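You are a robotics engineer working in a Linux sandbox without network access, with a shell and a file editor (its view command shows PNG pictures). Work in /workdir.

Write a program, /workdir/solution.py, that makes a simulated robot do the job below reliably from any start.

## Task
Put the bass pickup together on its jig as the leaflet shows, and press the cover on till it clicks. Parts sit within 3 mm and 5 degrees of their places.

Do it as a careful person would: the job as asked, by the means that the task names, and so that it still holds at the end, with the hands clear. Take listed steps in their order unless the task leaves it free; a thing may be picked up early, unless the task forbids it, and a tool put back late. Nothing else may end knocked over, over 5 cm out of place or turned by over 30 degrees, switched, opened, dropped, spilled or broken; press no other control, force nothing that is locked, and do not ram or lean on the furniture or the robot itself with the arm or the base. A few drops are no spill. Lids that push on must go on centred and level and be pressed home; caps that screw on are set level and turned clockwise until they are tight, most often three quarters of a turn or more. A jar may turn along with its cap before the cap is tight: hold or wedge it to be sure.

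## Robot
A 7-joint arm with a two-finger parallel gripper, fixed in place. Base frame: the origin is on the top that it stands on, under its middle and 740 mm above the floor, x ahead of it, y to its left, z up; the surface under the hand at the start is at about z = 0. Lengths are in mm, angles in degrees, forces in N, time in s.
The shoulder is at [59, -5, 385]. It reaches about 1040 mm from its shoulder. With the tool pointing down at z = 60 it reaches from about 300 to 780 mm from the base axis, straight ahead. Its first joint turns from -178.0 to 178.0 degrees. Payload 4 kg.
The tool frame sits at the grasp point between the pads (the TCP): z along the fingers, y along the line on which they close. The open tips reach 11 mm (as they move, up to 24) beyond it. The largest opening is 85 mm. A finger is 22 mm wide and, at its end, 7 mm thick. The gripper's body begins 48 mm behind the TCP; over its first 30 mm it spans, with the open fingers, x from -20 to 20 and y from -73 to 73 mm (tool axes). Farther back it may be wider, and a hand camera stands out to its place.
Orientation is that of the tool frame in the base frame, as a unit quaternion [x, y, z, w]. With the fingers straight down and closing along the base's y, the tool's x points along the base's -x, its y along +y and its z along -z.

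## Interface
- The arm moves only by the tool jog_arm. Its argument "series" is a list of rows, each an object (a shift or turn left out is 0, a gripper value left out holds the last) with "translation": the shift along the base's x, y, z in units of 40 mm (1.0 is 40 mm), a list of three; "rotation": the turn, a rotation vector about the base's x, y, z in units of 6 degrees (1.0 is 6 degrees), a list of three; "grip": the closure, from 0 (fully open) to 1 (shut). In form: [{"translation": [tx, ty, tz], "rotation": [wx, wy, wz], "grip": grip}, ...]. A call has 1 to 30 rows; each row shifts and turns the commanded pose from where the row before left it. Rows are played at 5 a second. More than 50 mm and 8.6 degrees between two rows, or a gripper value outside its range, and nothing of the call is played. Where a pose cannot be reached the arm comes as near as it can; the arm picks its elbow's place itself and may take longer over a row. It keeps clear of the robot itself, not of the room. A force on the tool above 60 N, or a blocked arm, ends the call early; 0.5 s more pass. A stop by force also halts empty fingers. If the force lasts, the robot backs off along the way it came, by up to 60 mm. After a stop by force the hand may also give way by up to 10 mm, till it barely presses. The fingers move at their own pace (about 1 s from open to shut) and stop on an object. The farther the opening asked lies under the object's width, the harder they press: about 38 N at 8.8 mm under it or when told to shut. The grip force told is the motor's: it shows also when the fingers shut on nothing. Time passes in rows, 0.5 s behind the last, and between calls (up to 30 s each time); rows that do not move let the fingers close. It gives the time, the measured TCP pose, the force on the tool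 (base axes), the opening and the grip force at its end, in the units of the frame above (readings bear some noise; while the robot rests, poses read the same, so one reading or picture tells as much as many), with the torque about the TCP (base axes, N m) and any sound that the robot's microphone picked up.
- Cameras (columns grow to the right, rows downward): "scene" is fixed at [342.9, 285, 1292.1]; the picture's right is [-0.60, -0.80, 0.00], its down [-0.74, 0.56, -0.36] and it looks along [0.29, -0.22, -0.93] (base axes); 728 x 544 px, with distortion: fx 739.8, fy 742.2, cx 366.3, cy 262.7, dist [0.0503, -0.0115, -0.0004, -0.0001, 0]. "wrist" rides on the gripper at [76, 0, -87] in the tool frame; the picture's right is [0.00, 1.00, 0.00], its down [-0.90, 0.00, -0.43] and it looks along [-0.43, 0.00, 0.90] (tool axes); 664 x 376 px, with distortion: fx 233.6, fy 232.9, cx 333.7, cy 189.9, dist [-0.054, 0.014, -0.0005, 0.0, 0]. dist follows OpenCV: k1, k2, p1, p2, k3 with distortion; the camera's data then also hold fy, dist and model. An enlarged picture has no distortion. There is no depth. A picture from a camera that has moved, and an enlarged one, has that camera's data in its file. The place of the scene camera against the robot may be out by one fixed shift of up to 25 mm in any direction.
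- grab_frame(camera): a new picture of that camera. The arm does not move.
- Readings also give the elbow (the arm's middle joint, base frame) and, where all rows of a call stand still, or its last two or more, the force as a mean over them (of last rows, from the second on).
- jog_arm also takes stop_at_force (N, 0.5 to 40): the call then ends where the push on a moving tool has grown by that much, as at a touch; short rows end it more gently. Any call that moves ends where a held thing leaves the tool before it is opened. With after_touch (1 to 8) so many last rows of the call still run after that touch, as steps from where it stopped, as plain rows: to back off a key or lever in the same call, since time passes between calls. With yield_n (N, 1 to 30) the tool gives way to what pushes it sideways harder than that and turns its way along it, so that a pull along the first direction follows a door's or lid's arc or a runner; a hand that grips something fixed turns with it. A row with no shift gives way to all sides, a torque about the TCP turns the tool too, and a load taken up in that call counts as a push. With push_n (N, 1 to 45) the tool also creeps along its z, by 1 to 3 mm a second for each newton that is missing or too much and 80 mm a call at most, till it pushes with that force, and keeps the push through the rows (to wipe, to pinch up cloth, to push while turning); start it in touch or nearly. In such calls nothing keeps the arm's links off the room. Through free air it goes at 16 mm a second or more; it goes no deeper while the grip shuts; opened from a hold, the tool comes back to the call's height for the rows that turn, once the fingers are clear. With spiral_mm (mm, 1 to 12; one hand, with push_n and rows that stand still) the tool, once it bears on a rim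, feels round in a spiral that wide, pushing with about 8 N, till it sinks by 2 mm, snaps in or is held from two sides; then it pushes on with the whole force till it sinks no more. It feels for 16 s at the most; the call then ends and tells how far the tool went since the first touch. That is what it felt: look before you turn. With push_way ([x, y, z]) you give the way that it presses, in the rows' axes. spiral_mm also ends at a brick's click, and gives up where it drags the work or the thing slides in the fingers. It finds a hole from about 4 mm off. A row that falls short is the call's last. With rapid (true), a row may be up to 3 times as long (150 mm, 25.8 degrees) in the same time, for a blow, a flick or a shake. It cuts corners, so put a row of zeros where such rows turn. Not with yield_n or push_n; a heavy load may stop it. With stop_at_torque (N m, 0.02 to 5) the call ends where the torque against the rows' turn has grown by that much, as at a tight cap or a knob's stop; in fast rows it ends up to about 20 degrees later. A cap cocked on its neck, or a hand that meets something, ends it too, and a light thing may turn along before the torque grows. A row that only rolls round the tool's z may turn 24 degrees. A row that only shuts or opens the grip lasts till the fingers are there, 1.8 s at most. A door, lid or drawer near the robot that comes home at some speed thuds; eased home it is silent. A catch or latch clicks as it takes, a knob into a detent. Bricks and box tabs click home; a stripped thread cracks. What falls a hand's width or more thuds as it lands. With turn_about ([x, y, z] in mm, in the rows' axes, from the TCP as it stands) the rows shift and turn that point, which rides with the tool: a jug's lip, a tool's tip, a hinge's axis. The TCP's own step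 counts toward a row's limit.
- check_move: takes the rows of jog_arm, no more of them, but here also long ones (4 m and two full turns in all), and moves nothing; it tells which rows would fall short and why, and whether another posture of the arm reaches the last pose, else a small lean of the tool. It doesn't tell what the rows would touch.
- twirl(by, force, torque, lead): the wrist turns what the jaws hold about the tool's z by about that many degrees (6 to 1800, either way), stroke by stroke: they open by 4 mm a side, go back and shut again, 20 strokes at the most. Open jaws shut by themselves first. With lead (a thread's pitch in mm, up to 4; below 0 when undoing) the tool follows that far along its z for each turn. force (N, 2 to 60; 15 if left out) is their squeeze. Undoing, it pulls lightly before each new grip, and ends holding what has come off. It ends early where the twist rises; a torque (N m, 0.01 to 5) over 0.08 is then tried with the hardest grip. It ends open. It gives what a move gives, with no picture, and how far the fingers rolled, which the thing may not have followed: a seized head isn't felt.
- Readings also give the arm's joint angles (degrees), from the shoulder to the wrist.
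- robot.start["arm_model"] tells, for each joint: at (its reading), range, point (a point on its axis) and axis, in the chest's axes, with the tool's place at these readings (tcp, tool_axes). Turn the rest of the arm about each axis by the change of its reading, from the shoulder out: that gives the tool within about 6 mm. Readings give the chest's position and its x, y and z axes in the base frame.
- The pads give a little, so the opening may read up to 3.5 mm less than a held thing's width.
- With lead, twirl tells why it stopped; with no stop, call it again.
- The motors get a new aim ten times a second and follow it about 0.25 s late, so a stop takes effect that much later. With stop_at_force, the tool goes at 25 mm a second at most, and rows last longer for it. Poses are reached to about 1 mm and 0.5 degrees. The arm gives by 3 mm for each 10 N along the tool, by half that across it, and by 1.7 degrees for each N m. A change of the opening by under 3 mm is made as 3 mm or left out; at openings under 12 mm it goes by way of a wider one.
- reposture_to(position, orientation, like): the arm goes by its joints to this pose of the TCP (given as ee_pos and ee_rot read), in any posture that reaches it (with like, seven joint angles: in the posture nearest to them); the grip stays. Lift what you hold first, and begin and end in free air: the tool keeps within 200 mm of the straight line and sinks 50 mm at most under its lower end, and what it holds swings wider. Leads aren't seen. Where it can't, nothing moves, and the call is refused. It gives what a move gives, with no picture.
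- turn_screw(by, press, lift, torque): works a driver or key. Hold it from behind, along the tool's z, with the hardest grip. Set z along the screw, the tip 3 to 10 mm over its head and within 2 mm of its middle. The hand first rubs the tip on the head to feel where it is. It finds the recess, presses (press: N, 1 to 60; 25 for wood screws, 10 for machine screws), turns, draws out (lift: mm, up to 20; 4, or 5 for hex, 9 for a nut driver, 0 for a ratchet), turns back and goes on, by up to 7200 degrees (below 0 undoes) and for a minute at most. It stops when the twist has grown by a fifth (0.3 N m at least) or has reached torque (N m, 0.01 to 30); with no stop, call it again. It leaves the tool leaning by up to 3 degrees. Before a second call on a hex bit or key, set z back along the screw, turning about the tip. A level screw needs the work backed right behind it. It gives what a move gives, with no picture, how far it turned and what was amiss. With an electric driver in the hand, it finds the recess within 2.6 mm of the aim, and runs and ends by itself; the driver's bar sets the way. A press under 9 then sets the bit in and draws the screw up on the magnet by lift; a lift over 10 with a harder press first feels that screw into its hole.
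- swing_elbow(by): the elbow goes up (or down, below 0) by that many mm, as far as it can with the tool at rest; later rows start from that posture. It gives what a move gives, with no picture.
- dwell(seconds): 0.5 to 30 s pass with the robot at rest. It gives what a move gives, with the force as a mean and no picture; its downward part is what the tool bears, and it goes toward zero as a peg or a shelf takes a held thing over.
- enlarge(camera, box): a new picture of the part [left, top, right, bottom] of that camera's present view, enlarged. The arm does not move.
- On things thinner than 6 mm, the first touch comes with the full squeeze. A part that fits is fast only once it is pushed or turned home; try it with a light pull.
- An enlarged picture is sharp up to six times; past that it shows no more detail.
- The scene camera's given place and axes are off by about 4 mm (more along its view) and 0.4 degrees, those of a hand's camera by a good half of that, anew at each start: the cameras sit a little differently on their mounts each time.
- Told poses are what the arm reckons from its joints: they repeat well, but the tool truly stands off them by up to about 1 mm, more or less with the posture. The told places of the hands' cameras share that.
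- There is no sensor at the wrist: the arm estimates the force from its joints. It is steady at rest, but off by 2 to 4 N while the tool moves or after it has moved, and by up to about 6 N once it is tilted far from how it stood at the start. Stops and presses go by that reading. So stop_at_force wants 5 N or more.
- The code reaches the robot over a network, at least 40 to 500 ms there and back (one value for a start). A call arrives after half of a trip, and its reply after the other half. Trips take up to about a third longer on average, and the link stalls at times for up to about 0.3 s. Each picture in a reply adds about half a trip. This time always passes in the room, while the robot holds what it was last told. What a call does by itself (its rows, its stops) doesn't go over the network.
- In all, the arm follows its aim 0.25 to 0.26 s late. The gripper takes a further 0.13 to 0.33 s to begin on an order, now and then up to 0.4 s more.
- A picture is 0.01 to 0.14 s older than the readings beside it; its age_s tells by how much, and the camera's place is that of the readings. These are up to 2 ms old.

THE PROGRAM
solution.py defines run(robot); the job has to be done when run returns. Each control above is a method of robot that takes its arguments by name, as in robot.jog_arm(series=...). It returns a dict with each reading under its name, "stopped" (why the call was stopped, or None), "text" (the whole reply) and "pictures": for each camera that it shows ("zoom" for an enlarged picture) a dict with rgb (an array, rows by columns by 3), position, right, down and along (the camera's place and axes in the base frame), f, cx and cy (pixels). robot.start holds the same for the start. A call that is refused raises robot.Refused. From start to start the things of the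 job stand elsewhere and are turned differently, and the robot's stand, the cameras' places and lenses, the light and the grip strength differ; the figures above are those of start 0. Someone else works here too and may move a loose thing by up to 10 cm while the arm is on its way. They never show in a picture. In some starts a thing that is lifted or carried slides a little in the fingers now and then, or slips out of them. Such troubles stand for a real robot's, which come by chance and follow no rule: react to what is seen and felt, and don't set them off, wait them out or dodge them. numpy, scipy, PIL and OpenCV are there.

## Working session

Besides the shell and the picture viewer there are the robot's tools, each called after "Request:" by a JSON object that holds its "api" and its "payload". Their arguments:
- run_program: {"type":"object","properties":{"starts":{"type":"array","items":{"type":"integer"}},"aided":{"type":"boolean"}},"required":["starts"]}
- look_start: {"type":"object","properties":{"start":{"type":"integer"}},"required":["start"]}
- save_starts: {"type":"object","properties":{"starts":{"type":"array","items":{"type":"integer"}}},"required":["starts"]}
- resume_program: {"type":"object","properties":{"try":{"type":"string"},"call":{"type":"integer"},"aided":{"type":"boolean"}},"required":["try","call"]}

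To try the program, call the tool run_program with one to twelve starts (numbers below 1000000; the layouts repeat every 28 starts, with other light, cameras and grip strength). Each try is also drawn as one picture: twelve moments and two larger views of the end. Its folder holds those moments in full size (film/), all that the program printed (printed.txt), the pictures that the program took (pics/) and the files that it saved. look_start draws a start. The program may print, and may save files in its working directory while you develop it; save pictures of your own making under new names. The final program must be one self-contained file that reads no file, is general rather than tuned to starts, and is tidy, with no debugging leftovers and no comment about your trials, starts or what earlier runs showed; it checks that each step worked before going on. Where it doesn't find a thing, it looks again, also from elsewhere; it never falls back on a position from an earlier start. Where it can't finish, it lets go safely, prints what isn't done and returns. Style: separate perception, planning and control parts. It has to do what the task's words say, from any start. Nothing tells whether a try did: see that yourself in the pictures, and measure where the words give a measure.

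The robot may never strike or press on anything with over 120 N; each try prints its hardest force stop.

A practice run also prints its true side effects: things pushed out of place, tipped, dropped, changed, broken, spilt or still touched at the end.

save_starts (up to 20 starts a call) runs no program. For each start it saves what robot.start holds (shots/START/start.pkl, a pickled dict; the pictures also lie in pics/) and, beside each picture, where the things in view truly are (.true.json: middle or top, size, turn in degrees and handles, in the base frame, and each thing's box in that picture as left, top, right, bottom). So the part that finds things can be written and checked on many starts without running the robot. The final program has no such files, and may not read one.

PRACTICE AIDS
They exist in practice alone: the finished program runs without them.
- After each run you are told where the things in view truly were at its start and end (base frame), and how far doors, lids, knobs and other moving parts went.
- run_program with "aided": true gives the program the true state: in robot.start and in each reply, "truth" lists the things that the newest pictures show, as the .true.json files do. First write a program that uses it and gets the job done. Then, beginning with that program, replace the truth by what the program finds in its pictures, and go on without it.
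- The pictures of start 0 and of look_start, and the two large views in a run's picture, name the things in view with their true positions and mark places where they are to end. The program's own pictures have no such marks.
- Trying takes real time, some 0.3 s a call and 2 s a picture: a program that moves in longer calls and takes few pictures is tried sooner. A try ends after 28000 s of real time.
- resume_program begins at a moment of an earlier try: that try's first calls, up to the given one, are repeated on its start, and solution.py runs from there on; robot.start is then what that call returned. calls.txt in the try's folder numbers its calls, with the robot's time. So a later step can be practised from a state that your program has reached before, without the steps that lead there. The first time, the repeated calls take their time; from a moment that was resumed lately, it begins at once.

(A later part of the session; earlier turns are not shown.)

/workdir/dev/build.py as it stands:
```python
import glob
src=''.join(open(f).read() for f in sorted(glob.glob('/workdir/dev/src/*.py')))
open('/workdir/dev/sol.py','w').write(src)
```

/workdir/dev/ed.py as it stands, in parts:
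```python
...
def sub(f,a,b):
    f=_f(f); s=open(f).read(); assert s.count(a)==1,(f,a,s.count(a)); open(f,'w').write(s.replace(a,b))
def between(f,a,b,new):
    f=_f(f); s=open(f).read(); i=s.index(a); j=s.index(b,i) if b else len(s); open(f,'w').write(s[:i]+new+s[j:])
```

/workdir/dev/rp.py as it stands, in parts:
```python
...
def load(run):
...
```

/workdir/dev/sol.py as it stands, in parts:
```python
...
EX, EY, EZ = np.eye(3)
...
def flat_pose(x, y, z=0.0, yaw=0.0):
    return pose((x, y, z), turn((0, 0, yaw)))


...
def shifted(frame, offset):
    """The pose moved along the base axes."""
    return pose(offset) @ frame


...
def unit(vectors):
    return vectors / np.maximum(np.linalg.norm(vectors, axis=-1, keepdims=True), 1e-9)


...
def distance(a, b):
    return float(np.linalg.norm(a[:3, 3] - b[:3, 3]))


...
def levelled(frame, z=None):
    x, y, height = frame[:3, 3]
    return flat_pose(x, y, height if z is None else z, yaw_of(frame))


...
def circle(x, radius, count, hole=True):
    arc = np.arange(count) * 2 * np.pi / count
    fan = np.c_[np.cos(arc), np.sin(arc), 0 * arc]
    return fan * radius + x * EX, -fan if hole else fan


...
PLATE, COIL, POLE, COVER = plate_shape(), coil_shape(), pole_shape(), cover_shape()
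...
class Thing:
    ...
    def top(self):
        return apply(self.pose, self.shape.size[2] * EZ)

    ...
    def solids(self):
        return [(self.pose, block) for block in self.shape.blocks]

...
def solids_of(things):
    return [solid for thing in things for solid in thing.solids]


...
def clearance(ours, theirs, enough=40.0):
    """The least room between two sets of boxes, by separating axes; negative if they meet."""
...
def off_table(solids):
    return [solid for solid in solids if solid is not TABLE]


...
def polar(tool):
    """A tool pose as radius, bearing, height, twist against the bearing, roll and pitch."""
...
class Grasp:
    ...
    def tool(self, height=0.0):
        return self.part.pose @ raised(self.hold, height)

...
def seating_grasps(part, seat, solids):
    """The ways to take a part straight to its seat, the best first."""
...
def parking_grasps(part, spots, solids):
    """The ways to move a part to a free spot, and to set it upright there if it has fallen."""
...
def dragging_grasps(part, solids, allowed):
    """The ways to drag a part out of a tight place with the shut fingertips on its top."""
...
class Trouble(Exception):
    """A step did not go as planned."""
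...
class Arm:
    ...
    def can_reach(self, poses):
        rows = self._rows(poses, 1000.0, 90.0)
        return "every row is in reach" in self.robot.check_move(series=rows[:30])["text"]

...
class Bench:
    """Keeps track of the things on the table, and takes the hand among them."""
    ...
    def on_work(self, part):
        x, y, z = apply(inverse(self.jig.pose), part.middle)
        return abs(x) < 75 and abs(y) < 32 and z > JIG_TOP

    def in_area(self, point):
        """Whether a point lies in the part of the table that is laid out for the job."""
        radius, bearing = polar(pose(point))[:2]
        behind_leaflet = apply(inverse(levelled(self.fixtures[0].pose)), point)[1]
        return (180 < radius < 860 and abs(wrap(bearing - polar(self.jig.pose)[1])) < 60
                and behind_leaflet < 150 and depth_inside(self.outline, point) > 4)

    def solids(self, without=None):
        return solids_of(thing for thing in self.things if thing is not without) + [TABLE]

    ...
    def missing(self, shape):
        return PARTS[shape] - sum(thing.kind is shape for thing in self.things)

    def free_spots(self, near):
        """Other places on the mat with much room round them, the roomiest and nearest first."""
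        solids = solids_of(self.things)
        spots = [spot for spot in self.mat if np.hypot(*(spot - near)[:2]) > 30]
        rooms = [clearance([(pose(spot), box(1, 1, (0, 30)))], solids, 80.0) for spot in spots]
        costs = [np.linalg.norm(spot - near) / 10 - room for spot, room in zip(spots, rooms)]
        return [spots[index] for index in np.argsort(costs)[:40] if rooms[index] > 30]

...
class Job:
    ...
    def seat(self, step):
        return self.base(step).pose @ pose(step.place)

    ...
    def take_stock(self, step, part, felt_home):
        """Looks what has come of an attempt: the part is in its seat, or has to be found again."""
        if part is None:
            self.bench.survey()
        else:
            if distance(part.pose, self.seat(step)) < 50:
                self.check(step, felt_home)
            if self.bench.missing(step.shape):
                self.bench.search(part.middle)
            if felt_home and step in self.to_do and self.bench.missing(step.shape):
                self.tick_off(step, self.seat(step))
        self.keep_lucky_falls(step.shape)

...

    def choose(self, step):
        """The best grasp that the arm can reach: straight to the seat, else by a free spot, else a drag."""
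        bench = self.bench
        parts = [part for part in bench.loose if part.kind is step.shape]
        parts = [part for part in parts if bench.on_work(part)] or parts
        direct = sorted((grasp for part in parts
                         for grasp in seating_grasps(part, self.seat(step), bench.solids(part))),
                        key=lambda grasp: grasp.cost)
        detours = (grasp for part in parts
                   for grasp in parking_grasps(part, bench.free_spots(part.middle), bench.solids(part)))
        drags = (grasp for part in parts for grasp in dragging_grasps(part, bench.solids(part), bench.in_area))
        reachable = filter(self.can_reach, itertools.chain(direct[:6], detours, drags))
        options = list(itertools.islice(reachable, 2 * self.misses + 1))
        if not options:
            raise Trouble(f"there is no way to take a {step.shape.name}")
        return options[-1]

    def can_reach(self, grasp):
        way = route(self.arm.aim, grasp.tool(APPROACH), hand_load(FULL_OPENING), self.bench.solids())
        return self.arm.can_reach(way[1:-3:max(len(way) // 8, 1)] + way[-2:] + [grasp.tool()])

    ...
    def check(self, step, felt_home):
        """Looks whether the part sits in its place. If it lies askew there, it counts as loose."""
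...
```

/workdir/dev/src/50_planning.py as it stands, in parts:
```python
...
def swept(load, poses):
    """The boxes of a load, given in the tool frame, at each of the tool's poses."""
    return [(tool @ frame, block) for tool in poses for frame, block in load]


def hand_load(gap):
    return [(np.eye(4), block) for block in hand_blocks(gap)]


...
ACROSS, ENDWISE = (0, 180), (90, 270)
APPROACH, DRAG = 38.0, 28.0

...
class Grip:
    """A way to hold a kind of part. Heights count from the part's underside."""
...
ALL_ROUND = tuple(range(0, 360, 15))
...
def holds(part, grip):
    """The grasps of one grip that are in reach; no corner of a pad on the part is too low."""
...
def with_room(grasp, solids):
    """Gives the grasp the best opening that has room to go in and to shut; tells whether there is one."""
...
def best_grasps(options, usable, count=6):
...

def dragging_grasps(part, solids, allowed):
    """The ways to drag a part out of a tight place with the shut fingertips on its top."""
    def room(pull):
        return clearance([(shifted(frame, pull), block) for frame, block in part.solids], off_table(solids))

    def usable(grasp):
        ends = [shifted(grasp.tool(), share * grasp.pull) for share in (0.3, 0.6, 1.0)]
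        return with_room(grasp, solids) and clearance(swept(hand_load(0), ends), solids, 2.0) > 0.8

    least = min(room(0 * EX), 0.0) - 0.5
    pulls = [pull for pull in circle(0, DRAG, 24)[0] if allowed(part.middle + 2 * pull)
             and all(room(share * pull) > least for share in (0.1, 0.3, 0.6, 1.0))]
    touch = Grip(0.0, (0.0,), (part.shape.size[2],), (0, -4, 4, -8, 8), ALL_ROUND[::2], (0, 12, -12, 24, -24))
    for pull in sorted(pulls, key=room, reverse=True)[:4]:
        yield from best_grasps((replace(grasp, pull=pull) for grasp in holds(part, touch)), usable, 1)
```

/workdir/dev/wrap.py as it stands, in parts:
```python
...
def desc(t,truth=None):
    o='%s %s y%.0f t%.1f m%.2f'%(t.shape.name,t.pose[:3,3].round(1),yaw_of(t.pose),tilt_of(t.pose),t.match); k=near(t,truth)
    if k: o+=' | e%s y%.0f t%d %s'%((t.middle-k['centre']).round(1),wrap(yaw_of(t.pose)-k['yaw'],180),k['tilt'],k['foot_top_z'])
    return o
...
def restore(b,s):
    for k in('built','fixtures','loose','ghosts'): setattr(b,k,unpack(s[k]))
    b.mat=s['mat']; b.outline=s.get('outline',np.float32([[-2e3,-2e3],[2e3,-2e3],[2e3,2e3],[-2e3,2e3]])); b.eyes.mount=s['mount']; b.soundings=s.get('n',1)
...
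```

```bash
cd /workdir; cat solution.py; cat dev/sol_wrap.py; cat dev/wrap.py; ls; ls runs 2>/dev/null | tail -5
```

```text
import sys; sys.path.insert(0,'/workdir/dev')
import wrap
def run(robot): wrap.main(robot, limit=5, resume=('043_start62',100), until=1)
import sys; sys.path.insert(0,'/workdir/dev')
import wrap
def run(robot): wrap.main(robot, limit=9)
"""Development wrapper: records all calls, logs fits and errors against the truth."""
import sys,pickle,time,traceback,os,glob
sys.path.insert(0,'/workdir/dev')
import numpy as np, sol
from sol import *
np.set_printoptions(suppress=True,precision=2,linewidth=220)
N={'pickup base plate':PLATE,'ferrite bar':BAR,'pole piece':POLE,'wound coil':COIL,'pickup cover':COVER,'drilled block':BLOCK,'parts rest':REST,'leaflet':LEAFLET}
SH={s.name:s for s in(JIG,PLATE,BAR,COIL,POLE,COVER,REST,BLOCK,LEAFLET,BAR_ON_EDGE,LYING_POLE)}
class Rec:
    def __init__(s,robot):
        s.r=robot; s.start=robot.start; s.Refused=robot.Refused; s.calls=[]; s.truth=robot.start.get('truth'); s.f=open('log.txt','w'); s.clock=0; s.fits=[]; s.states={}; s.drop=None
    def __getattr__(s,name):
        def call(**k):
            try: r=getattr(s.r,name)(**k)
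            except s.Refused as e:
                s.calls.append((name,k,e.args)); s.log('REFUSED',name,e); raise
            s.calls.append((name,k,r)); s.clock=r.get('clock',s.clock)
            if r.get('truth'): s.truth=r['truth']
            t=r.get('text','')
            if name not in('check_move','swing_elbow') and not ('changed by' in (r.get('stopped') or '') and k.get('stop_at_force')==8 and 'heard' not in t) and (r.get('stopped') or 'out of reach' in t or 'heard' in t): s.log('EVENT',name,str(r.get('stopped'))[:50],'|',r.get('ee_pos'),' ; '.join(l for l in t.split('\n') if l.startswith('heard') or 'out of reach' in l)[:100])
            return r
        return call
    def log(s,*a): print('%3d %4.0f'%(len(s.calls),s.clock),*a,file=s.f,flush=True)
    def alltruth(s): return [t for c in s.calls if isinstance(c[2],dict) for t in c[2].get('truth',[])]+(s.start.get('truth') or [])
    def save(s): pickle.dump((s.start,s.calls),open('rec.pkl','wb')); pickle.dump(s.fits,open('fits.pkl','wb')); pickle.dump(s.states,open('states.pkl','wb'))
def near(t,truth):
    c=[k for k in truth or [] if N.get(k['name']) is t.kind and t.shape is not LEAFLET]
    return min(c,key=lambda k:np.linalg.norm(t.middle-k['centre'])) if c else None
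def desc(t,truth=None):
    o='%s %s y%.0f t%.1f m%.2f'%(t.shape.name,t.pose[:3,3].round(1),yaw_of(t.pose),tilt_of(t.pose),t.match); k=near(t,truth)
    if k: o+=' | e%s y%.0f t%d %s'%((t.middle-k['centre']).round(1),wrap(yaw_of(t.pose)-k['yaw'],180),k['tilt'],k['foot_top_z'])
    return o
def trace(rec,owner,name,fmt,pre=None):
    f=getattr(owner,name); f=getattr(f,'orig',f)
    def g(*a,**k):
        if pre: pre(*a,**k)
        r=f(*a,**k); m=fmt(r,*a,**k)
        if m: rec.log(name,m)
        return r
    g.orig=f; setattr(owner,name,g)
def rel(p): return '%s r%s'%(p[:3,3].round(2),turn_vector(p[:3,:3]).round(1))
def pack(ts): return [(t.shape.name,t.pose.copy(),t.match) for t in ts]
def unpack(ts): return [Thing(SH[n],p.copy(),m) for n,p,m in ts]
def state(b): return dict(built=pack(b.built),fixtures=pack(b.fixtures),loose=pack(b.loose),ghosts=pack(b.ghosts),mat=b.mat,outline=b.outline,mount=b.eyes.mount,n=b.soundings)
def restore(b,s):
    for k in('built','fixtures','loose','ghosts'): setattr(b,k,unpack(s[k]))
    b.mat=s['mat']; b.outline=s.get('outline',np.float32([[-2e3,-2e3],[2e3,-2e3],[2e3,2e3],[-2e3,2e3]])); b.eyes.mount=s['mount']; b.soundings=s.get('n',1)
def instrument(rec):
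    def snap(b,tag): rec.states[len(rec.calls)]=dict(state(b),tag=tag)
    short=lambda ts:' '.join('%s(%d,%d,%d t%d m%.2f)'%(t.shape.name[:4],*t.pose[:3,3],tilt_of(t.pose),t.match) for t in ts)
    trace(rec,Eyes,'calibrate',lambda r,e: 'match %.2f %s'%(r,rel(inverse(e.told_mount)@e.mount))+(np.save('mount.npy',e.mount) or ''))
    trace(rec,sol,'find_leaflet',lambda r,top,v: '%d views '%len(v)+' '.join('%s y%.1f m%.2f s%.2f'%(apply(t.pose,(0,148.5,0)).round(),yaw_of(t.pose),t.match,sheet_scores(top,[t.pose])[0]) for t in r)+' | '+str([(k['centre'],k['yaw']) for k in rec.alltruth() if k['name']=='leaflet'][-1:]))
    trace(rec,Bench,'survey',lambda r,b,*a,**k: 'mat %d '%len(b.mat)+short(b.things))
    trace(rec,Bench,'_find_parts',lambda *a,**k:None,lambda b,*a,**k: snap(b,('find',a[1],a[2],len(a[0]))))
    trace(rec,Bench,'look_again',lambda r,b,p,*a: 'GONE '+desc(p,rec.truth) if r is None else desc(r,rec.truth)+' mv %.1f'%distance(r.pose,p.pose))
    trace(rec,Job,'choose',lambda r,j,s,*a: '%s grip %s end %s cost %.1f open %d polar %s'%(r.part.shape.name,GRIPS[r.part.shape].index(r.grip) if r.pull is None else 'DRAG %s'%r.pull.round(),r.end,r.cost,r.opening,polar(r.tool()).round()))
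    trace(rec,Arm,'shut',lambda r,a: 'gap %.1f force %s'%(a.gap,a.reply['finger_force']))
    trace(rec,Arm,'feel',lambda r,a,g,*x,**k: None if any(f.name=='lower' for f in traceback.extract_stack()) else '%.1f off %s F %s'%(r,(a.tool[:3,3]-g[:3,3]).round(1)[:2],a.reply['wrist_force']))
    trace(rec,Arm,'wipe',lambda r,a,sh,d: 'want %s went %s F %s'%(sh.round(1),(a.tool[:3,3]-rec.p0).round(1),a.reply['wrist_force']),lambda a,*x: setattr(rec,'p0',a.tool[:3,3].copy()))
    trace(rec,Job,'lower',lambda r,j,s: '%.1f at %s'%(r,rel(inverse(j.seat(s))@j.arm.tool@j.held.pose@spin((0,0,-j.grasp.end)))))
    trace(rec,Arm,'press',lambda r,a,*x,**k: '%s z %.1f F %s'%(a.heard_click,a.tool[2,3],a.reply['wrist_force']))
    trace(rec,Job,'park',lambda r,j: '%s'%polar(j.arm.tool).round())
    def ff(r,things,views,*a,**k):
        if len(views)<=3 and views[0].focal>240 and hasattr(views[0],'tool') and things[0].shape.name!='pads':
            rec.fits.append((len(rec.calls),[(t.shape.name,r[0]@t.pose) for t in things],r[1]))
    trace(rec,sol,'fit_motion',ff)
    trace(rec,Job,'install',lambda r,j,s: None,lambda j,s: (snap(j.bench,'install'),rec.log('=====',s.title)))
    work=lambda j:' '.join('%s%s'%(k['name'].split()[-1][:3],[int(v) for v in k['foot_top_z']]) for k in rec.truth or [] if np.hypot(*(j.bench.jig.pose[:2,3]-k['centre'][:2]))<45)
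    trace(rec,Job,'inspect',lambda r,j,s: 'm%.2f %s'%(r.match,rel(inverse(j.seat(s))@r.pose)))
    trace(rec,Job,'check',lambda r,j,s,f: '%s '%r+work(j))
    trace(rec,Bench,'search',lambda r,b,p: '%s -> '%p.round()+'; '.join(desc(t,rec.truth) for t in b.loose if np.linalg.norm(t.middle-p)<110 and t.kind is rec.step.shape))
    trace(rec,Job,'attempt',lambda *a:None,lambda j,s: setattr(rec,'step',s))
    def inhand(r,j,s,**k):
        m=Thing(s.shape,j.arm.tool@j.held.pose); k=near(m,rec.truth); d=j.held.pose@inverse(rec.before.pose)
        o='m%.2f d%s r%s'%(j.held.match,(j.held.middle-rec.before.middle).round(1),turn_vector(d[:3,:3]).round(1))
        if k: o+=' | exy %s foot %.1f vs %s t%d'%(((m.middle-k['centre'])@j.arm.tool[:3,:3])[:2].round(1),m.bounds()[:,2].min(),k['foot_top_z'],k['tilt'])
        return o
    trace(rec,Job,'look_at_hold',inhand,lambda j,s,**k: setattr(rec,'before',j.held))
class Enough(BaseException): pass
def inject(rec,drops):
    """Practice only: lets go of a part on its way. drops: step title -> list of (share of the way, extra shift)."""
    f=Job.set_in
    def g(j,step):
        todo=drops.get(step.title)
        if not todo: return f(j,step)
        d=todo.pop(0); a=j.arm
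        goal=j.tool_over(step,step.entry+10)
        if np.isscalar(d):
            way=route(a.aim,goal,hand_load(a.gap)+j.held.solids,j.bench.solids(),9.0); n=max(int(len(way)*d),2)
            a.move(way[:n],15); step_=way[min(n,len(way)-1)][:3,3]-way[n-1][:3,3]; v=unit(step_)*12
        else:
            j.bench.go(pose(j.seat(step)[:3,:3]@np.array(d[:3],float))@goal@spin(d[3:] or (0,0,0)),j.held.solids); v=np.zeros(3)
        a.closure=max(0,1-(a.gap+14)/85.2); a.move([shifted(a.aim,v*3)],14); a.open_to(a.gap+5); a.closure=1.0; a.holding=False
        raise Trouble('DROPPED')
    Job.set_in=g
def main(robot,limit=99,resume=None,drops=None,until=None,explore_only=False):
    rec=Rec(robot); instrument(rec); n=[0]
    if drops: inject(rec,{k:list(v) for k,v in drops.items()})
    def pr(*a):
        print(*a); rec.log('PRINT',*a); n[0]+=1
        if n[0]>limit: raise Enough()
    sol.print=pr
    if resume:
        s=pickle.load(open(f'/workdir/runs/{resume[0]}/states.pkl','rb'))[resume[1]]; np.save('mount.npy',s['mount'])
        def assemble(j):
            restore(j.bench,s); j.to_do=j.to_do[len(j.bench.built)-1:until]
            while j.to_do: j.install(j.to_do[0])
        Job.assemble=assemble
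    if explore_only:
        def assemble(j):
            j.bench.explore(); rec.states[len(rec.calls)]=dict(state(j.bench),tag='install')
            for t in j.bench.things: rec.log('THING',desc(t,rec.alltruth()))
            print('missing',[s.name for s in PARTS if j.bench.missing(s)],'ghosts',len(j.bench.ghosts))
        Job.assemble=assemble
    try: sol.run(rec)
    except Enough: pass
    except Exception: rec.log(traceback.format_exc()[-900:]); print('CRASH')
    rec.save()
dev
pics
runs
shots
solution.py
start0
v
045_start93
045_start94
045_start95
045_start96
046_start62
```

```bash
cd /workdir; cat dev/src/20_models.py; cat dev/t15.py
```

```text
# ======================================================================================
# Models: a part's origin is the middle of its underside and its x runs along its length
# ======================================================================================

JIG_TOP = 20.0
PIN_TOP = 8.0
PLATE_THICKNESS = 2.0
KEEPER_TOP, KEEPER_WIDTH = 6.0, 12.6
POST_TOP = 17.0
POCKET_OFFSET = 11.9
BAR_WIDTH, BAR_HEIGHT = 10.0, 8.0
COIL_WIDTH, COIL_HEIGHT = 32.0, 13.6
POLE_RADIUS, POLE_LENGTH = 4.0, 26.0
POLE_PLACES = (-28.5, -9.5, 9.5, 28.5)
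COVER_WIDTH, COVER_HEIGHT = 43.0, 24.5
REST_TOP, RAIL_TOP = 8.0, 14.0
LEAFLET_SLOPE = 63.0


class Shape:
    """The edges of a thing, to look for in pictures, and the boxes that it fills.

    An edge point has a tangent, the normals of the two faces that meet there and the radius
    by which it is rounded. It shows where it is the outline, and a crease shows from all sides.
    """

    def __init__(self, name, size):
        self.name, self.size = name, np.array(size, float)
        self.blocks = []
        self.point, self.tangent, self.face_a, self.face_b = np.zeros((4, 0, 3))
        self.radius, self.crease, self.owner = np.zeros((3, 0))

    def add_block(self, x, y, z):
        self.blocks.append(box(x, y, z))

    def add_edge(self, points, tangent, face_a, face_b, radius=0.0, crease=False):
        """Adds points of an edge of the block that was added last."""
        values = dict(point=points - radius * (face_a + face_b), tangent=tangent, face_a=face_a,
                      face_b=face_b, radius=radius, crease=crease, owner=len(self.blocks) - 1)
        for name, value in values.items():
            old = getattr(self, name)
            new = np.broadcast_to(value, (len(points),) + old.shape[1:])
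            setattr(self, name, np.concatenate([old, new]))

    def add_rim(self, outline, z, face=1, radius=0.0, crease=False):
        points, normals = outline
        self.add_edge(points + z * EZ, np.cross(EZ, normals), face * EZ, normals, radius, crease)

    def add_slab(self, length, width, height, corner=0.0, radius=0.0, spacing=3.0):
        self.add_block(length / 2, width / 2, (0, height))
        outline = rectangle(length / 2, width / 2, corner, spacing)
        self.add_rim(outline, height, 1, radius)
        self.add_rim(outline, 0.0, -1, radius)

    def contour(self, eye):
        """The edge points as they are seen from a place, and which of them show."""
        sight = eye - self.point
        sees_a, sees_b = dot(self.face_a, sight) > 0, dot(self.face_b, sight) > 0
        outward = unit(np.cross(self.tangent, sight))
        outward *= np.sign(dot(outward, self.face_a + self.face_b))[:, None]
        points = self.point + self.radius[:, None] * outward
        shows = (sees_a != sees_b) | (sees_a & sees_b & (self.crease > 0))
        for index, block in enumerate(self.blocks):
            shows &= (self.owner == index) | ~crosses(block, points, eye)
        return points, shows


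def crosses(block, points, eye):
    """Whether the lines from the points to the eye pass through the block."""
    way = eye - points
    span = (block[:, None] - points) / np.where(np.abs(way) < 1e-9, 1e-9, way)
    enter, leave = span.min(0).max(1), span.max(0).min(1)
    return np.maximum(enter, 0.002) < np.minimum(leave, 1.0)


def rectangle(half_x, half_y, corner, spacing):
    """Points and outward normals round a rectangle with rounded corners."""
    points, normals = [], []
    for side in range(4):
        out, along = (half_x, half_y) if side % 2 == 0 else (half_y, half_x)
        reach = along - max(corner, 1.2)
        steps = np.linspace(-reach, reach, max(6, int(2 * reach / spacing)))
        arc = np.radians(np.linspace(0, 90, int(corner / 2) + 2)[1:-1])
        fan = np.c_[np.cos(arc), np.sin(arc), 0 * arc]
        quarter = turn((0, 0, 90 * side)).T
        points += [(out * EX + np.outer(steps, EY)) @ quarter,
                   (fan * corner + (out - corner, along - corner, 0)) @ quarter]
        normals += [np.tile(EX, (len(steps), 1)) @ quarter, fan @ quarter]
    return np.vstack(points), np.vstack(normals)


def circle(x, radius, count, hole=True):
    arc = np.arange(count) * 2 * np.pi / count
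    fan = np.c_[np.cos(arc), np.sin(arc), 0 * arc]
    return fan * radius + x * EX, -fan if hole else fan


def part_of(outline, keep):
    points, normals = outline
    chosen = keep(points)
    return points[chosen], normals[chosen]


def jig_shape():
    shape = Shape("jig", (170, 80, JIG_TOP))
    shape.add_slab(170.3, 80.4, JIG_TOP, corner=1.9, radius=2.1, spacing=4.0)
    for end in (-1, 1):
        shape.add_block((end * 85, end * 107), 12.1, (0, 3.4))
        shape.add_rim(part_of(rectangle(107, 12.1, 0, 3.0), lambda p: end * p[:, 0] > 88), 3.4, crease=True)
        shape.add_block((end * 90, end * 101), 5.5, (0, 8))
        shape.add_block((end * 54, end * 58), 2, (JIG_TOP, JIG_TOP + PIN_TOP))
    return shape


def plate_shape():
    shape = Shape("base plate", (126, 38, KEEPER_TOP))
    shape.add_block(63, 19, (0, PLATE_THICKNESS))
    ends = part_of(rectangle(63.1, 19, 5.3, 2.5), lambda p: np.abs(p[:, 0]) > 38)
    shape.add_rim(ends, PLATE_THICKNESS, crease=True)
    for end in (-1, 1):
        shape.add_rim(circle(end * 56, 2.2, 12), PLATE_THICKNESS, crease=True)
    shape.add_block(36, KEEPER_WIDTH / 2, (PLATE_THICKNESS, KEEPER_TOP))
    shape.add_rim(rectangle(36.05, KEEPER_WIDTH / 2, 0, 3.0), KEEPER_TOP, crease=True)
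    for side in (-1, 1):
        shape.add_block(36, (side * 17.5, side * 19), (PLATE_THICKNESS, 5))
        rail = np.outer(np.linspace(-33, 33, 16), EX) + (0, side * 19, 5)
        shape.add_edge(rail, EX, EZ, side * EY, crease=True)
        shape.add_block((side * 39, side * 42), 1.5, (PLATE_THICKNESS, POST_TOP))
    return shape


def bar_shape(name, width, height):
    shape = Shape(name, (56, width, height))
    shape.add_slab(56, width - 0.1, height, radius=0.4, spacing=2.0)
    for end, side in itertools.product((-1, 1), repeat=2):
        upright = np.outer(np.linspace(1.5, height - 1.5, 4), EZ) + (end * 28, side * (width / 2 - 0.05), 0)
        shape.add_edge(upright, EZ, end * EX, side * EY, 0.4)
    for end, face in itertools.product((-1, 1), repeat=2):
        across = np.outer(np.linspace(-0.38, 0.38, 8), width * EY) + (end * 28, 0, (1 + face) * height / 2)
        shape.add_edge(across, EY, end * EX, face * EZ, 0.4, crease=True)
    return shape


def coil_shape():
    shape = Shape("coil", (91, COIL_WIDTH, COIL_HEIGHT))
    shape.add_slab(91.3, COIL_WIDTH - 0.1, COIL_HEIGHT, corner=8.9)
    for x in POLE_PLACES:
        shape.add_rim(circle(x, 4.12, 14), COIL_HEIGHT - 0.4, crease=True)
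    for end in (-1, 1):
        shape.add_rim(circle(end * 40.6, 1.75, 8), COIL_HEIGHT - 0.4, crease=True)
    return shape


def pole_shape():
    shape = Shape("pole piece", (8, 8, POLE_LENGTH))
    shape.add_block(POLE_RADIUS, POLE_RADIUS, (0, POLE_LENGTH))
    shape.add_rim(circle(0, 3.2, 24, hole=False), POLE_LENGTH, crease=True)
    shape.add_rim(circle(0, POLE_RADIUS, 24, hole=False), 0.9, -1)
    for quarter in range(4):
        face_a, face_b, _ = turn((0, 0, 90 * quarter + 37)).T
        line = np.outer(np.linspace(3, 23, 12), EZ) + POLE_RADIUS * (face_a + face_b)
        shape.add_edge(line, EZ, face_a, face_b, POLE_RADIUS)
    return shape


def lying_pole_shape():
    shape = Shape("fallen pole piece", (POLE_LENGTH, 8, 8))
    shape.add_block(POLE_LENGTH / 2, POLE_RADIUS, (0, 2 * POLE_RADIUS))
    return shape


def cover_shape():
    shape = Shape("cover", (97, COVER_WIDTH, COVER_HEIGHT))
    shape.add_slab(97.1, COVER_WIDTH + 0.2, COVER_HEIGHT, corner=4.3, radius=1.3)
    for x in POLE_PLACES:
        shape.add_rim(circle(x, 4.5, 14), COVER_HEIGHT)
        shape.add_rim(circle(x, 4.5, 14), COVER_HEIGHT - 2.1, -1)
    return shape


def rest_shape():
    shape = Shape("parts rest", (140, 150, REST_TOP))
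    shape.add_slab(140.3, 150.5, REST_TOP - 0.3, radius=0.8, spacing=6.0)
    for side in (-1, 1):
        shape.add_block((side * 12, side * 18), (-65, -5), (REST_TOP, RAIL_TOP))
        shape.add_block((side * 24, side * 32), (22, 58), (REST_TOP, 16))
    return shape


def drilled_block_shape():
    shape = Shape("drilled block", (120, 40, 14))
    shape.add_slab(121, 40.5, 13.3, radius=0.8, spacing=4.0)
    for x in (-42, -14, 14, 42):
        shape.add_rim(circle(x, 4.3, 10), 13.3, crease=True)
    return shape


def leaflet_shape():
    """The printed sheet: x along its lower edge, y up the sheet, z out of it."""
    shape = Shape("leaflet", (420, 297, 0))
    shape.add_block(210, (0, 297), (-170, 0))
    points, normals = rectangle(210, 148.5, 0, 8.0)
    sides = part_of((points + 148.5 * EY, normals), lambda p: p[:, 1] < 150)
    shape.add_rim(sides, 0.0, crease=True)
    return shape


JIG, REST, BLOCK, LEAFLET = jig_shape(), rest_shape(), drilled_block_shape(), leaflet_shape()
PLATE, COIL, POLE, COVER = plate_shape(), coil_shape(), pole_shape(), cover_shape()
BAR = bar_shape("ferrite bar", BAR_WIDTH, BAR_HEIGHT)
BAR_ON_EDGE = bar_shape("ferrite bar on its edge", BAR_HEIGHT, BAR_WIDTH)
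LYING_POLE = lying_pole_shape()
FALLEN = {BAR_ON_EDGE: BAR, LYING_POLE: POLE}


@dataclass(eq=False)
class Thing:
    shape: Shape
    pose: np.ndarray
    match: float = 0.0

    @property
    def kind(self):
        return FALLEN.get(self.shape, self.shape)

    @property
    def middle(self):
        return apply(self.pose, self.shape.size[2] / 2 * EZ)

    @property
    def top(self):
        return apply(self.pose, self.shape.size[2] * EZ)

    @property
    def solids(self):
        return [(self.pose, block) for block in self.shape.blocks]

    def bounds(self, margin=0.0):
        length, width, height = self.shape.size
        return apply(self.pose, corners(box(length / 2 + margin, width / 2 + margin, (0, height))))


def solids_of(things):
    return [solid for thing in things for solid in thing.solids]


FULL_OPENING = 85.2
PAD_HALF_WIDTH, PAD_THICKNESS, PAD_LENGTH, PAD_CORNER = 11.0, 6.6, 37.6, 3.0


def tip_reach(gap):
    """How far the fingertips stand beyond the TCP; the fingers swing on a link."""
    return float(np.sqrt(57.5 ** 2 - (gap / 2 - 5.5) ** 2) - 33.0)


def pad_blocks(gap):
    tip = tip_reach(gap)
    return [box(PAD_HALF_WIDTH - inset, (side * gap / 2, side * (gap / 2 + PAD_THICKNESS)),
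                (tip - PAD_LENGTH, tip - PAD_CORNER + inset)) for side in (-1, 1) for inset in (0, PAD_CORNER)]


def pad_corners(gap):
    return np.vstack([corners(block) for block in pad_blocks(gap)])


def pads_shape(gap):
    """The edges of the open pads that the hand's camera sees: rubber on a light grey body."""
    shape, tip, near = Shape("pads", (0, 0, 0)), tip_reach(gap), PAD_HALF_WIDTH
    lengthwise = np.outer(np.linspace(tip - 34, tip - 7, 16), EZ)
    for side in (-1, 1):
        rubber, body = side * (gap / 2 + 0.05) * EY, side * (gap / 2 + 1.57) * EY
        across = body + np.outer(np.linspace(0.8, 4.2, 8), side * EY)
        shape.add_edge(lengthwise + body + near * EX, EZ, EX, -EZ, crease=True)
        shape.add_edge(lengthwise + body + (near, side * 5.07, 0), EZ, EX, -EZ, crease=True)
        shape.add_edge(lengthwise + rubber - near * EX, EZ, EX, -EZ, crease=True)
        shape.add_edge(np.outer(np.linspace(-5, 5, 10), EX) + rubber + tip * EZ, EX, EX, -EZ, crease=True)
        shape.add_edge(across + (near, 0, tip), EY, EX, EZ, radius=5.0)
        shape.add_edge(across + (near, 0, tip - PAD_LENGTH), EY, EX, -EZ, crease=True)
    return shape


def finger_blocks(gap):
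    """The pads, their backs, the links and the palm, in the tool frame."""
    tip, inner = tip_reach(gap), gap / 2
    blocks = pad_blocks(gap) + [box(20, 73, (-85, tip - 62))]
    for side in (-1, 1):
        blocks.append(box(9, (side * (inner + 6), side * (inner + 13)), (tip - 40, tip - 9)))
        blocks.append(box(19, (side * inner, side * (inner + 40)), (tip - 62, tip - 37)))
    return blocks


def hand_blocks(gap):
    """The fingers, the gripper's body, the camera and the wrist, in the tool frame."""
    return finger_blocks(gap) + [box(42, 66, (-150, -75)), box((30, 104), 28, (-130, -64)),
                                 box(50, 50, (-360, -150)), box(92, 50, (-235, -145))]
"""Monte Carlo: parts that lie tight against other things; how often is there no grasp?"""
import sys,pickle,glob; sys.path.insert(0,'/workdir/dev')
from wrap import *
from multiprocessing import Pool
class E: mount=None
def bench(run,k):
    S=pickle.load(open(f'/workdir/runs/{run}/states.pkl','rb')); st=[s for _,s in sorted(S.items()) if s['tag']=='install'][k]
    b=Bench(None,E()); restore(b,st); return b
CASES=[(PLATE,0),(BAR,2),(BAR_ON_EDGE,2),(COIL,3),(POLE,5),(LYING_POLE,5),(COVER,8)]
RUNS=['043_start64','043_start66','043_start67','043_start85','043_start87','039_start61']
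def one(a):
    ci,seed=a; shape,k=CASES[ci]; rng=np.random.default_rng(seed); run=RUNS[seed%len(RUNS)]; b=bench(run,k); step=STEPS[k]
    kind=FALLEN.get(shape,shape); old=next(t for t in b.loose if t.kind is kind); b.loose.remove(old)
    things=[s for s in b.solids() if s is not TABLE]
    while True:
        s=rng.random(); p=old.middle*(1-s)+b.jig.middle*s+rng.normal(0,35,3)
        yaw=yaw_of(b.jig.pose)+rng.normal(0,12) if rng.random()<.5 else rng.uniform(0,360)
        t=Thing(shape,flat_pose(p[0],p[1],0,yaw)); c=clearance(t.solids,things)
        if 0<c<3 and b.in_area(t.middle): break
    b.loose.append(t); base=next(x for x in b.built if x.shape is step.base); seat=base.pose@pose(step.place)
    g=seating_grasps(t,seat,b.solids(t)); how='direct'
    if not g:
        g=list(itertools.islice(parking_grasps(t,b.free_spots(t.middle),b.solids(t)),1)); how='park%d'%GRIPS[shape].index(g[0].grip) if g else 'drag' if list(itertools.islice(dragging_grasps(t,b.solids(t),b.in_area),1)) else 'NONE'
    near=min((x for x in b.things if x is not t),key=lambda x:clearance(t.solids,x.solids))
    loc=inverse(levelled(near.pose))@t.pose
    return ci,seed,how,near.shape.name,loc[:2,3].round(0),round(wrap(yaw_of(loc),180)),round(c,1),round(polar(t.pose)[0])
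if __name__=='__main__':
    n=int(sys.argv[1]); cs=[int(x) for x in sys.argv[2:]] or range(len(CASES))
    with Pool() as P: R=P.map(one,[(c,s) for c in cs for s in range(n)],1)
    import collections
    for c in cs:
        r=[x for x in R if x[0]==c]; print(CASES[c][0].name,dict(collections.Counter(x[2] for x in r)))
        for x in [x for x in r if x[2]=='NONE'][:7]: print('   ',*x[1:2],*x[3:])
```

```bash
cd /workdir; nproc; head -c 5000 runs/046_start62/log.txt; ls runs/046_start62 | head -20
```

```text
2
  1    0 ===== base plate on the jig
  1    0 PRINT base plate on the jig: there is no way to take a base plate
 19  245 survey mat 247 jig(644,-91,0 t0 m0.95) leaf(684,-209,1 t62 m0.95) part(839,15,0 t0 m0.64) dril(463,74,0 t0 m0.58) base(678,-31,-2 t1 m0.83) coil(634,36,-2 t3 m0.79) cove(424,-66,0 t0 m0.80) ferr(839,68,13 t0 m1.00) ferr(838,29,11 t4 m0.94) pole(437,131,0 t0 m0.95) pole(607,130,0 t0 m0.81) pole(514,-11,0 t0 m0.83) pole(326,-73,0 t0 m0.68)
 20  245 choose base plate grip DRAG [-28.   0.   0.] end None cost 0.0 open 0 polar [619.  -3.  28.   3.   2.  -0.]
 27  260 look_again base plate [677.5 -31.5  -0.5] y0 t0.0 m0.89 | e[-1.5 -1.5 -6.5] y0 t0 [0.0, 17.0] mv 2.1
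 29  263 shut gap 0.0 force 25.0
 33  268 feel 3.8 off [ 0.6 -0.6] F [-0.7, 0.8, 1.3]
 34  273 wipe want [-28.   0.   0.] went [-26.6   0.3   0. ] F [2.7, 0.3, 5.1]
 46  288 search [678. -32.   3.] -> base plate [664.9 -32.   -0.3] y1 t0.2 m0.89 | e[-1.1 -2.  -6.3] y1 t0 [0.0, 17.0]
 47  288 choose base plate grip DRAG [-28.   0.   0.] end None cost 0.0 open 0 polar [606.  -3.  30.   4.   0.   0.]
 53  307 look_again base plate [664.5 -31.2  -0.4] y1 t0.0 m0.86 | e[-1.5 -1.2 -6.4] y1 t0 [0.0, 17.0] mv 0.9
 55  310 shut gap 0.0 force 30.6
 59  315 feel 3.9 off [ 0.3 -0.3] F [-1.2, -0.5, 5.3]
 60  320 wipe want [-28.   0.   0.] went [-24.3   0.1   0. ] F [3.5, 0.5, 7.6]
 72  335 search [665. -31.   3.] -> base plate [650.8 -31.9  -0.7] y1 t0.0 m0.89 | e[-1.2 -1.9 -6.7] y1 t0 [0.0, 17.0]
 73  335 choose base plate grip DRAG [-28.   0.   0.] end None cost 0.0 open 0 polar [592.  -3.  30.   4.   0.   0.]
 79  357 look_again base plate [650.3 -31.3  -0.4] y1 t0.0 m0.87 | e[-1.7 -1.3 -6.4] y1 t0 [0.0, 17.0] mv 0.8
 81  360 shut gap 0.0 force 30.8
 85  366 feel 3.8 off [ 0.8 -0.2] F [-2.7, -0.7, 7.1]
 86  370 wipe want [-28.   0.   0.] went [-23.5   0.1   0.2] F [3.4, -0.8, 10.1]
 98  385 search [650. -31.   3.] -> base plate [628.1 -31.7  -0.7] y0 t0.3 m0.90 | e[-0.9 -1.7 -6.7] y0 t0 [0.0, 17.0]
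 99  385 choose base plate grip DRAG [-28.   0.   0.] end None cost 0.0 open 0 polar [569.  -3.  30.   4.   0.   0.]
105  407 look_again base plate [627.9 -30.7  -0.1] y0 t0.0 m0.72 | e[-1.1 -0.7 -6.1] y0 t0 [0.0, 17.0] mv 1.2
107  410 shut gap 0.0 force 30.8
111  415 feel 3.5 off [ 0.6 -0.6] F [-2.0, -1.7, 5.8]
112  420 wipe want [-28.   0.   0.] went [-24.2   0.3   0.3] F [3.7, -0.5, 7.0]
124  435 search [628. -31.   3.] -> base plate [613.5 -31.7  -0.4] y0 t0.0 m0.88 | e[-1.5 -1.7 -6.4] y0 t0 [0.0, 17.0]
125  435 choose base plate grip DRAG [-28.   0.   0.] end None cost 0.0 open 0 polar [554.  -3.  30.   4.   0.  -0.]
131  460 look_again base plate [613.4 -30.7  -0.4] y0 t0.0 m0.85 | e[-1.6 -0.7 -6.4] y0 t0 [0.0, 17.0] mv 1.0
133  463 shut gap 0.0 force 30.5
137  468 feel 3.8 off [-0.   0.5] F [-3.0, -1.2, 8.1]
138  473 wipe want [-28.   0.   0.] went [-22.7  -0.6   0.2] F [4.2, 0.2, 8.9]
150  488 search [613. -31.   3.] -> base plate [595.8 -32.2  -0.5] y0 t0.0 m0.85 | e[-1.2 -1.2 -6.5] y0 t0 [0.0, 17.0]
151  488 choose base plate grip DRAG [28.  0.  0.] end None cost 0.0 open 0 polar [537.  -3.  30.   4.  -0.  -0.]
157  507 look_again base plate [595.8 -31.2   0.1] y0 t0.0 m0.89 | e[-1.2 -0.2 -5.9] y0 t0 [0.0, 17.0] mv 1.1
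159  511 shut gap 0.0 force 28.5
163  516 feel 3.6 off [-0.2  0. ] F [0.5, -0.3, 0.5]
164  521 wipe want [28.  0.  0.] went [28.2 -0.3 -0.1] F [-2.1, -1.3, 5.4]
176  536 search [596. -31.   3.] -> base plate [609.6 -31.3  -0.6] y0 t0.5 m0.91 | e[-1.4 -1.4 -6.6] y0 t0 [0.0, 17.0]
177  536 choose base plate grip DRAG [28.  0.  0.] end None cost 0.0 open 0 polar [551.  -3.  30.   4.   1.  -0.]
183  554 look_again base plate [609.3 -30.8  -0.2] y0 t0.0 m0.93 | e[-1.7 -0.8 -6.2] y0 t0 [0.0, 17.0] mv 0.8
185  556 shut gap 0.0 force 30.6
189  562 feel 3.5 off [0.6 0.1] F [0.7, -0.3, 0.3]
190  567 wipe want [28.  0.  0.] went [28.3 -0.1  0.3] F [-3.3, -0.7, 6.1]
202  582 search [609. -31.   3.] -> base plate [623.7 -31.1  -0.5] y0 t0.4 m0.92 | e[-1.3 -1.1 -6.5] y0 t0 [0.0, 17.0]
203  582 choose base plate grip DRAG [28.  0.  0.] end None cost 0.0 open 0 polar [565.  -3.  30.   4.   0.  -0.]
209  600 look_again base plate [623.7 -30.6  -0.1] y0 t0.0 m0.88 | e[-1.3 -0.6 -6.1] y0 t0 [0.0, 17.0] mv 0.6
211  603 shut gap 0.0 force 30.1
215  608 feel 3.6 off [0.5 0.4] F [-2.1, 0.9, 6.2]
216  613 wipe want [28.  0.  0.] went [28.5 -0.7 -0.1] F [-4.4, 0.2, 9.5]
228  628 search [624. -31.   3.] -> base plate [643.9 -31.4  -0.5] y0 t0.0 m0.86 | e[-1.1 -1.4 -6.5] y0 t0 [0.0, 17.0]
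229  628 choose base plate grip DRAG [-28.   0.   0.] end None cost 0.0 open 0 polar [585.  -3.  30.   3.   0.   0.]
235  648 look_again base plate [643.5 -30.9  -0.4] y0 t0.0 m0.83 | e[-1.5 -0.9 -6.4] y0 t0 [0.0, 17.0] mv 0.6
237  651 shut gap 0.0 force 29.0
241  656 feel 3.9 off [ 0.3 -0.2] F [-1.8, 0.2, 1.5]
242  661 wipe want [-28.   0.   0.] went [-26.5  -0.3   0.2] F [1.9, -0.3, 5.9]
254  676 search [644. -31.   3.] -> base plate [629.5 -31.7  -0.6] y0 t0.6 m0calls.txt
film
film.png
fits.pkl
log.txt
mount.npy
pics
printed.txt
rec.pkl
solution.py
states.pkl
```

```bash
cd /workdir; cat > dev/t18.py <<'E'
import sys,pickle; sys.path.insert(0,'/workdir/dev')
from wrap import *
class E: mount=None
S=pickle.load(open('/workdir/runs/046_start62/states.pkl','rb'))
k=sorted(S)[2]; b=Bench(None,E()); restore(b,S[k]); print(sorted(S)[:5],k)
for t in b.things: print(desc(t))
p=Thing(PLATE,flat_pose(664.9,-31.5,0,1)); b.loose=[t for t in b.loose if t.shape is not PLATE]+[p]
so=off_table(b.solids(p))
for pull in circle(0,28,12)[0]:
    print(pull.round(), [round(clearance([(shifted(f,s*pull),bl) for f,bl in p.solids],so),1) for s in (0,.1,.3,.6,1)], b.in_area(p.middle+2*pull))
t0=time.time()
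for g in dragging_grasps(p,b.solids(p),b.in_area): print(g.pull.round(),g.cost,polar(g.tool()).round())
print(time.time()-t0)
E
python3 dev/t18.py
```

```text
[1, 12, 46, 72, 98] 46
jig [644.  -91.1  -0.5] y0 t0.0 m0.95
leaflet [ 684.  -209.9    1.3] y-170 t63.0 m0.95
parts rest [839.6  15.7  -0.4] y179 t0.0 m0.64
drilled block [463.6  74.7  -0.6] y-0 t0.0 m0.58
coil [634.4  36.8  -2.7] y70 t3.1 m0.79
cover [424.2 -66.5  -0.4] y117 t0.0 m0.80
ferrite bar [839.5  68.2  13.9] y-1 t0.0 m1.00
ferrite bar [838.9  29.3  11.8] y2 t4.6 m0.94
pole piece [437.  131.7  -0. ] y-0 t0.0 m0.95
pole piece [607.4 130.5  -0.1] y-0 t0.0 m0.81
pole piece [515.  -11.4   0. ] y0 t0.0 m0.83
pole piece [326.6 -73.6  -0. ] y0 t0.0 m0.68
[28.  0.  0.] [-0.6, -0.6, -0.6, -0.6, -0.7] True
[24. 14.  0.] [-0.6, 0.2, -2.6, -4.7, -4.4] True
[14. 24.  0.] [-0.6, -0.9, -4.6, -5.2, -5.1] True
[ 0. 28.  0.] [-0.6, -1.3, -6.8, -7.3, -8.3] True
[-14.  24.   0.] [-0.6, -0.9, -5.8, -7.7, -8.9] True
[-24.  14.   0.] [-0.6, 0.1, -2.8, -7.1, -8.4] True
[-28.   0.   0.] [-0.6, -0.6, -0.6, -0.5, -0.5] True
[-24. -14.   0.] [-0.6, -2.0, -4.4, -5.5, -5.5] True
[-14. -24.   0.] [-0.6, -2.6, -5.5, -5.5, -7.0] True
[ -0. -28.   0.] [-0.6, -3.0, -5.5, -5.5, -10.8] True
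[ 14. -24.   0.] [-0.6, -2.6, -5.5, -5.5, -7.1] True
[ 24. -14.   0.] [-0.6, -2.0, -4.4, -5.5, -5.5] True
[-28.   0.   0.] 8.654439219117246e-05 [606.  -3.  30.   4.   0.   0.]
[28.  0.  0.] 8.654439219117246e-05 [606.  -3.  30.   4.   0.   0.]
0.2598600387573242
```

```bash
cd /workdir; cp -r dev/src dev/src_v6; cat dev/ed.py; python3 - <<'E'
import sys; sys.path.insert(0,'/workdir/dev')
p='/workdir/dev/src/50_planning.py'; s=open(p).read()
i=s.index('def dragging_grasps')
s=s[:i]+'''def ways_out(part, solids, allowed):
    """The shifts after which a part lies in the open, or one short shift from it; the shortest first."""
    def room(shift):
        return clearance([(shifted(frame, shift), block) for frame, block in part.solids], off_table(solids))

    def free(start, shift):
        shifts = np.linspace(start, start + shift, int(np.linalg.norm(shift) / 4) + 2)
        return allowed(part.middle + start + 2 * shift) and all(room(each) > least for each in shifts)

    least = min(room(0 * EX), 0.0) - 1.5
    ways = circle(0, 1.0, 16)[0] @ levelled(part.pose)[:3, :3].T
    for length, onward in ((14, 0), (28, 0), (14, 14), (28, 14), (56, 14), (84, 14)):
        for shift in sorted(length * ways, key=room, reverse=True):
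            if free(0 * EX, shift) and any(room(shift + more) > 9 and free(shift, more) for more in onward * ways):
                yield shift


def dragging_grasps(part, solids, allowed):
    """The ways to drag a part out of a tight place with the shut fingertips on its top.

    The part lags behind the fingertips, so they go farther than it has to.
    """
    def usable(grasp):
        ends = [shifted(grasp.tool(), share * grasp.pull) for share in (0.25, 0.5, 0.75, 1.0)]
        return with_room(grasp, solids) and clearance(swept(hand_load(0), ends), solids, 2.0) > 0.8

    touch = Grip(0.0, (0.0,), (part.shape.size[2],), (0, -4, 4, -8, 8), ALL_ROUND[::2], (0, 12, -12, 24, -24))
    for shift in itertools.islice(ways_out(part, solids, allowed), 4):
        pull = unit(shift) * min(1.5 * np.linalg.norm(shift), LONGEST_DRAG)
        yield from best_grasps((replace(grasp, pull=pull) for grasp in holds(part, touch)), usable, 1)
'''
s=s.replace("APPROACH, DRAG = 38.0, 28.0","APPROACH, LONGEST_DRAG = 38.0, 42.0")
open(p,'w').write(s)
E
python3 dev/build.py; python3 dev/t18.py | tail -6
```

```text
import os
D='/workdir/dev/src/'
def _f(f): return D+[x for x in os.listdir(D) if x.startswith(str(f))][0]
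def sub(f,a,b):
    f=_f(f); s=open(f).read(); assert s.count(a)==1,(f,a,s.count(a)); open(f,'w').write(s.replace(a,b))
def between(f,a,b,new):
    f=_f(f); s=open(f).read(); i=s.index(a); j=s.index(b,i) if b else len(s); open(f,'w').write(s[:i]+new+s[j:])
[-24. -14.   0.] [-0.6, -2.0, -4.4, -5.5, -5.5] True
[-14. -24.   0.] [-0.6, -2.6, -5.5, -5.5, -7.0] True
[ -0. -28.   0.] [-0.6, -3.0, -5.5, -5.5, -10.8] True
[ 14. -24.   0.] [-0.6, -2.6, -5.5, -5.5, -7.1] True
[ 24. -14.   0.] [-0.6, -2.0, -4.4, -5.5, -5.5] True
0.37189722061157227
```

```bash
cd /workdir; python3 - <<'E'
import sys; sys.path.insert(0,'/workdir/dev')
from ed import sub, between
sub(50,"room(shift + more) > 9 and","room(shift + more) > 7 and")
between(80,"    def choose(self, step):","    def can_reach(self, grasp):",'''    def grasps_for(self, step):
        """The ways to get on, the best first: take the part straight to its seat, take it to a free
        spot, drag it into the open, or clear away another part that hems it in."""
        bench = self.bench
        parts = [part for part in bench.loose if part.kind is step.shape]
        parts = [part for part in parts if bench.on_work(part)] or parts
        direct = [grasp for part in parts for grasp in seating_grasps(part, self.seat(step), bench.solids(part))]
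        yield from sorted(direct, key=lambda grasp: grasp.cost)[:6]
        for part in parts:
            yield from parking_grasps(part, bench.free_spots(part.middle), bench.solids(part))
        for part in parts:
            yield from dragging_grasps(part, bench.solids(part), bench.in_area)
        for other in bench.loose:
            if other not in parts and clearance(other.solids, solids_of(parts)) < 20:
                yield from parking_grasps(other, bench.free_spots(other.middle), bench.solids(other))

    def choose(self, step):
        """The best grasp that the arm can reach; after a miss, one farther down the list."""
        options = list(itertools.islice(filter(self.can_reach, self.grasps_for(step)), 2 * self.misses + 1))
        if not options:
            raise Trouble(f"there is no way to take a {step.shape.name}")
        return options[-1]

''')
sub(80,"""            if distance(part.pose, self.seat(step)) < 50:
                self.check(step, felt_home)
            if self.bench.missing(step.shape):""","""            if part.kind is step.shape and distance(part.pose, self.seat(step)) < 50:
                self.check(step, felt_home)
            if self.bench.missing(part.kind):""")
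E
python3 dev/build.py
```

```text
(no output)
```

Request:
{"api": "resume_program", "payload": {"try": "043_start62", "call": 100, "aided": true}}

```text
start 62: the program ran to its end; ended at 410 s after 121 calls; force stops 0; side effects: none; picture: runs/047_start62/film.png
truly, at the start (base frame, mm): pickup base plate middle [727.0, 35.0, 13.0], turned -27.0 degrees; ferrite bar middle [840.0, 31.0, 18.0], turned 179.0 degrees; ferrite bar middle [840.0, 71.0, 18.0], turned 179.0 degrees; pole piece middle [440.0, 133.0, 13.0], turned 135.0 degrees; pole piece middle [328.0, -73.0, 13.0], turned 177.0 degrees; pole piece middle [516.0, -10.0, 13.0], turned -22.0 degrees; pole piece middle [608.0, 132.0, 13.0], turned 100.0 degrees; wound coil middle [635.0, 27.0, 7.0], turned -110.0 degrees; pickup cover middle [425.0, -66.0, 12.0], turned -63.0 degrees; drilled block middle [465.0, 75.0, 7.0], turned 180.0 degrees
truly, at the end (base frame, mm): pickup base plate middle [645.0, -90.0, 29.0], turned 0.0 degrees; ferrite bar middle [840.0, 31.0, 18.0], turned 179.0 degrees; ferrite bar middle [840.0, 71.0, 18.0], turned 179.0 degrees; pole piece middle [440.0, 133.0, 13.0], turned 135.0 degrees; pole piece middle [328.0, -73.0, 13.0], turned 177.0 degrees; pole piece middle [516.0, -10.0, 13.0], turned -22.0 degrees; pole piece middle [608.0, 132.0, 13.0], turned 100.0 degrees; wound coil middle [599.0, 59.0, 7.0], turned -174.0 degrees; pickup cover middle [425.0, -66.0, 12.0], turned -63.0 degrees; leaflet middle [699.0, -302.0, 133.0], turned -170.0 degrees; parts rest middle [839.0, 16.0, 8.0], turned 179.0 degrees; drilled block middle [465.0, 75.0, 7.0], turned 180.0 degrees
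base plate on the jig: there is no way to take a base plate
```

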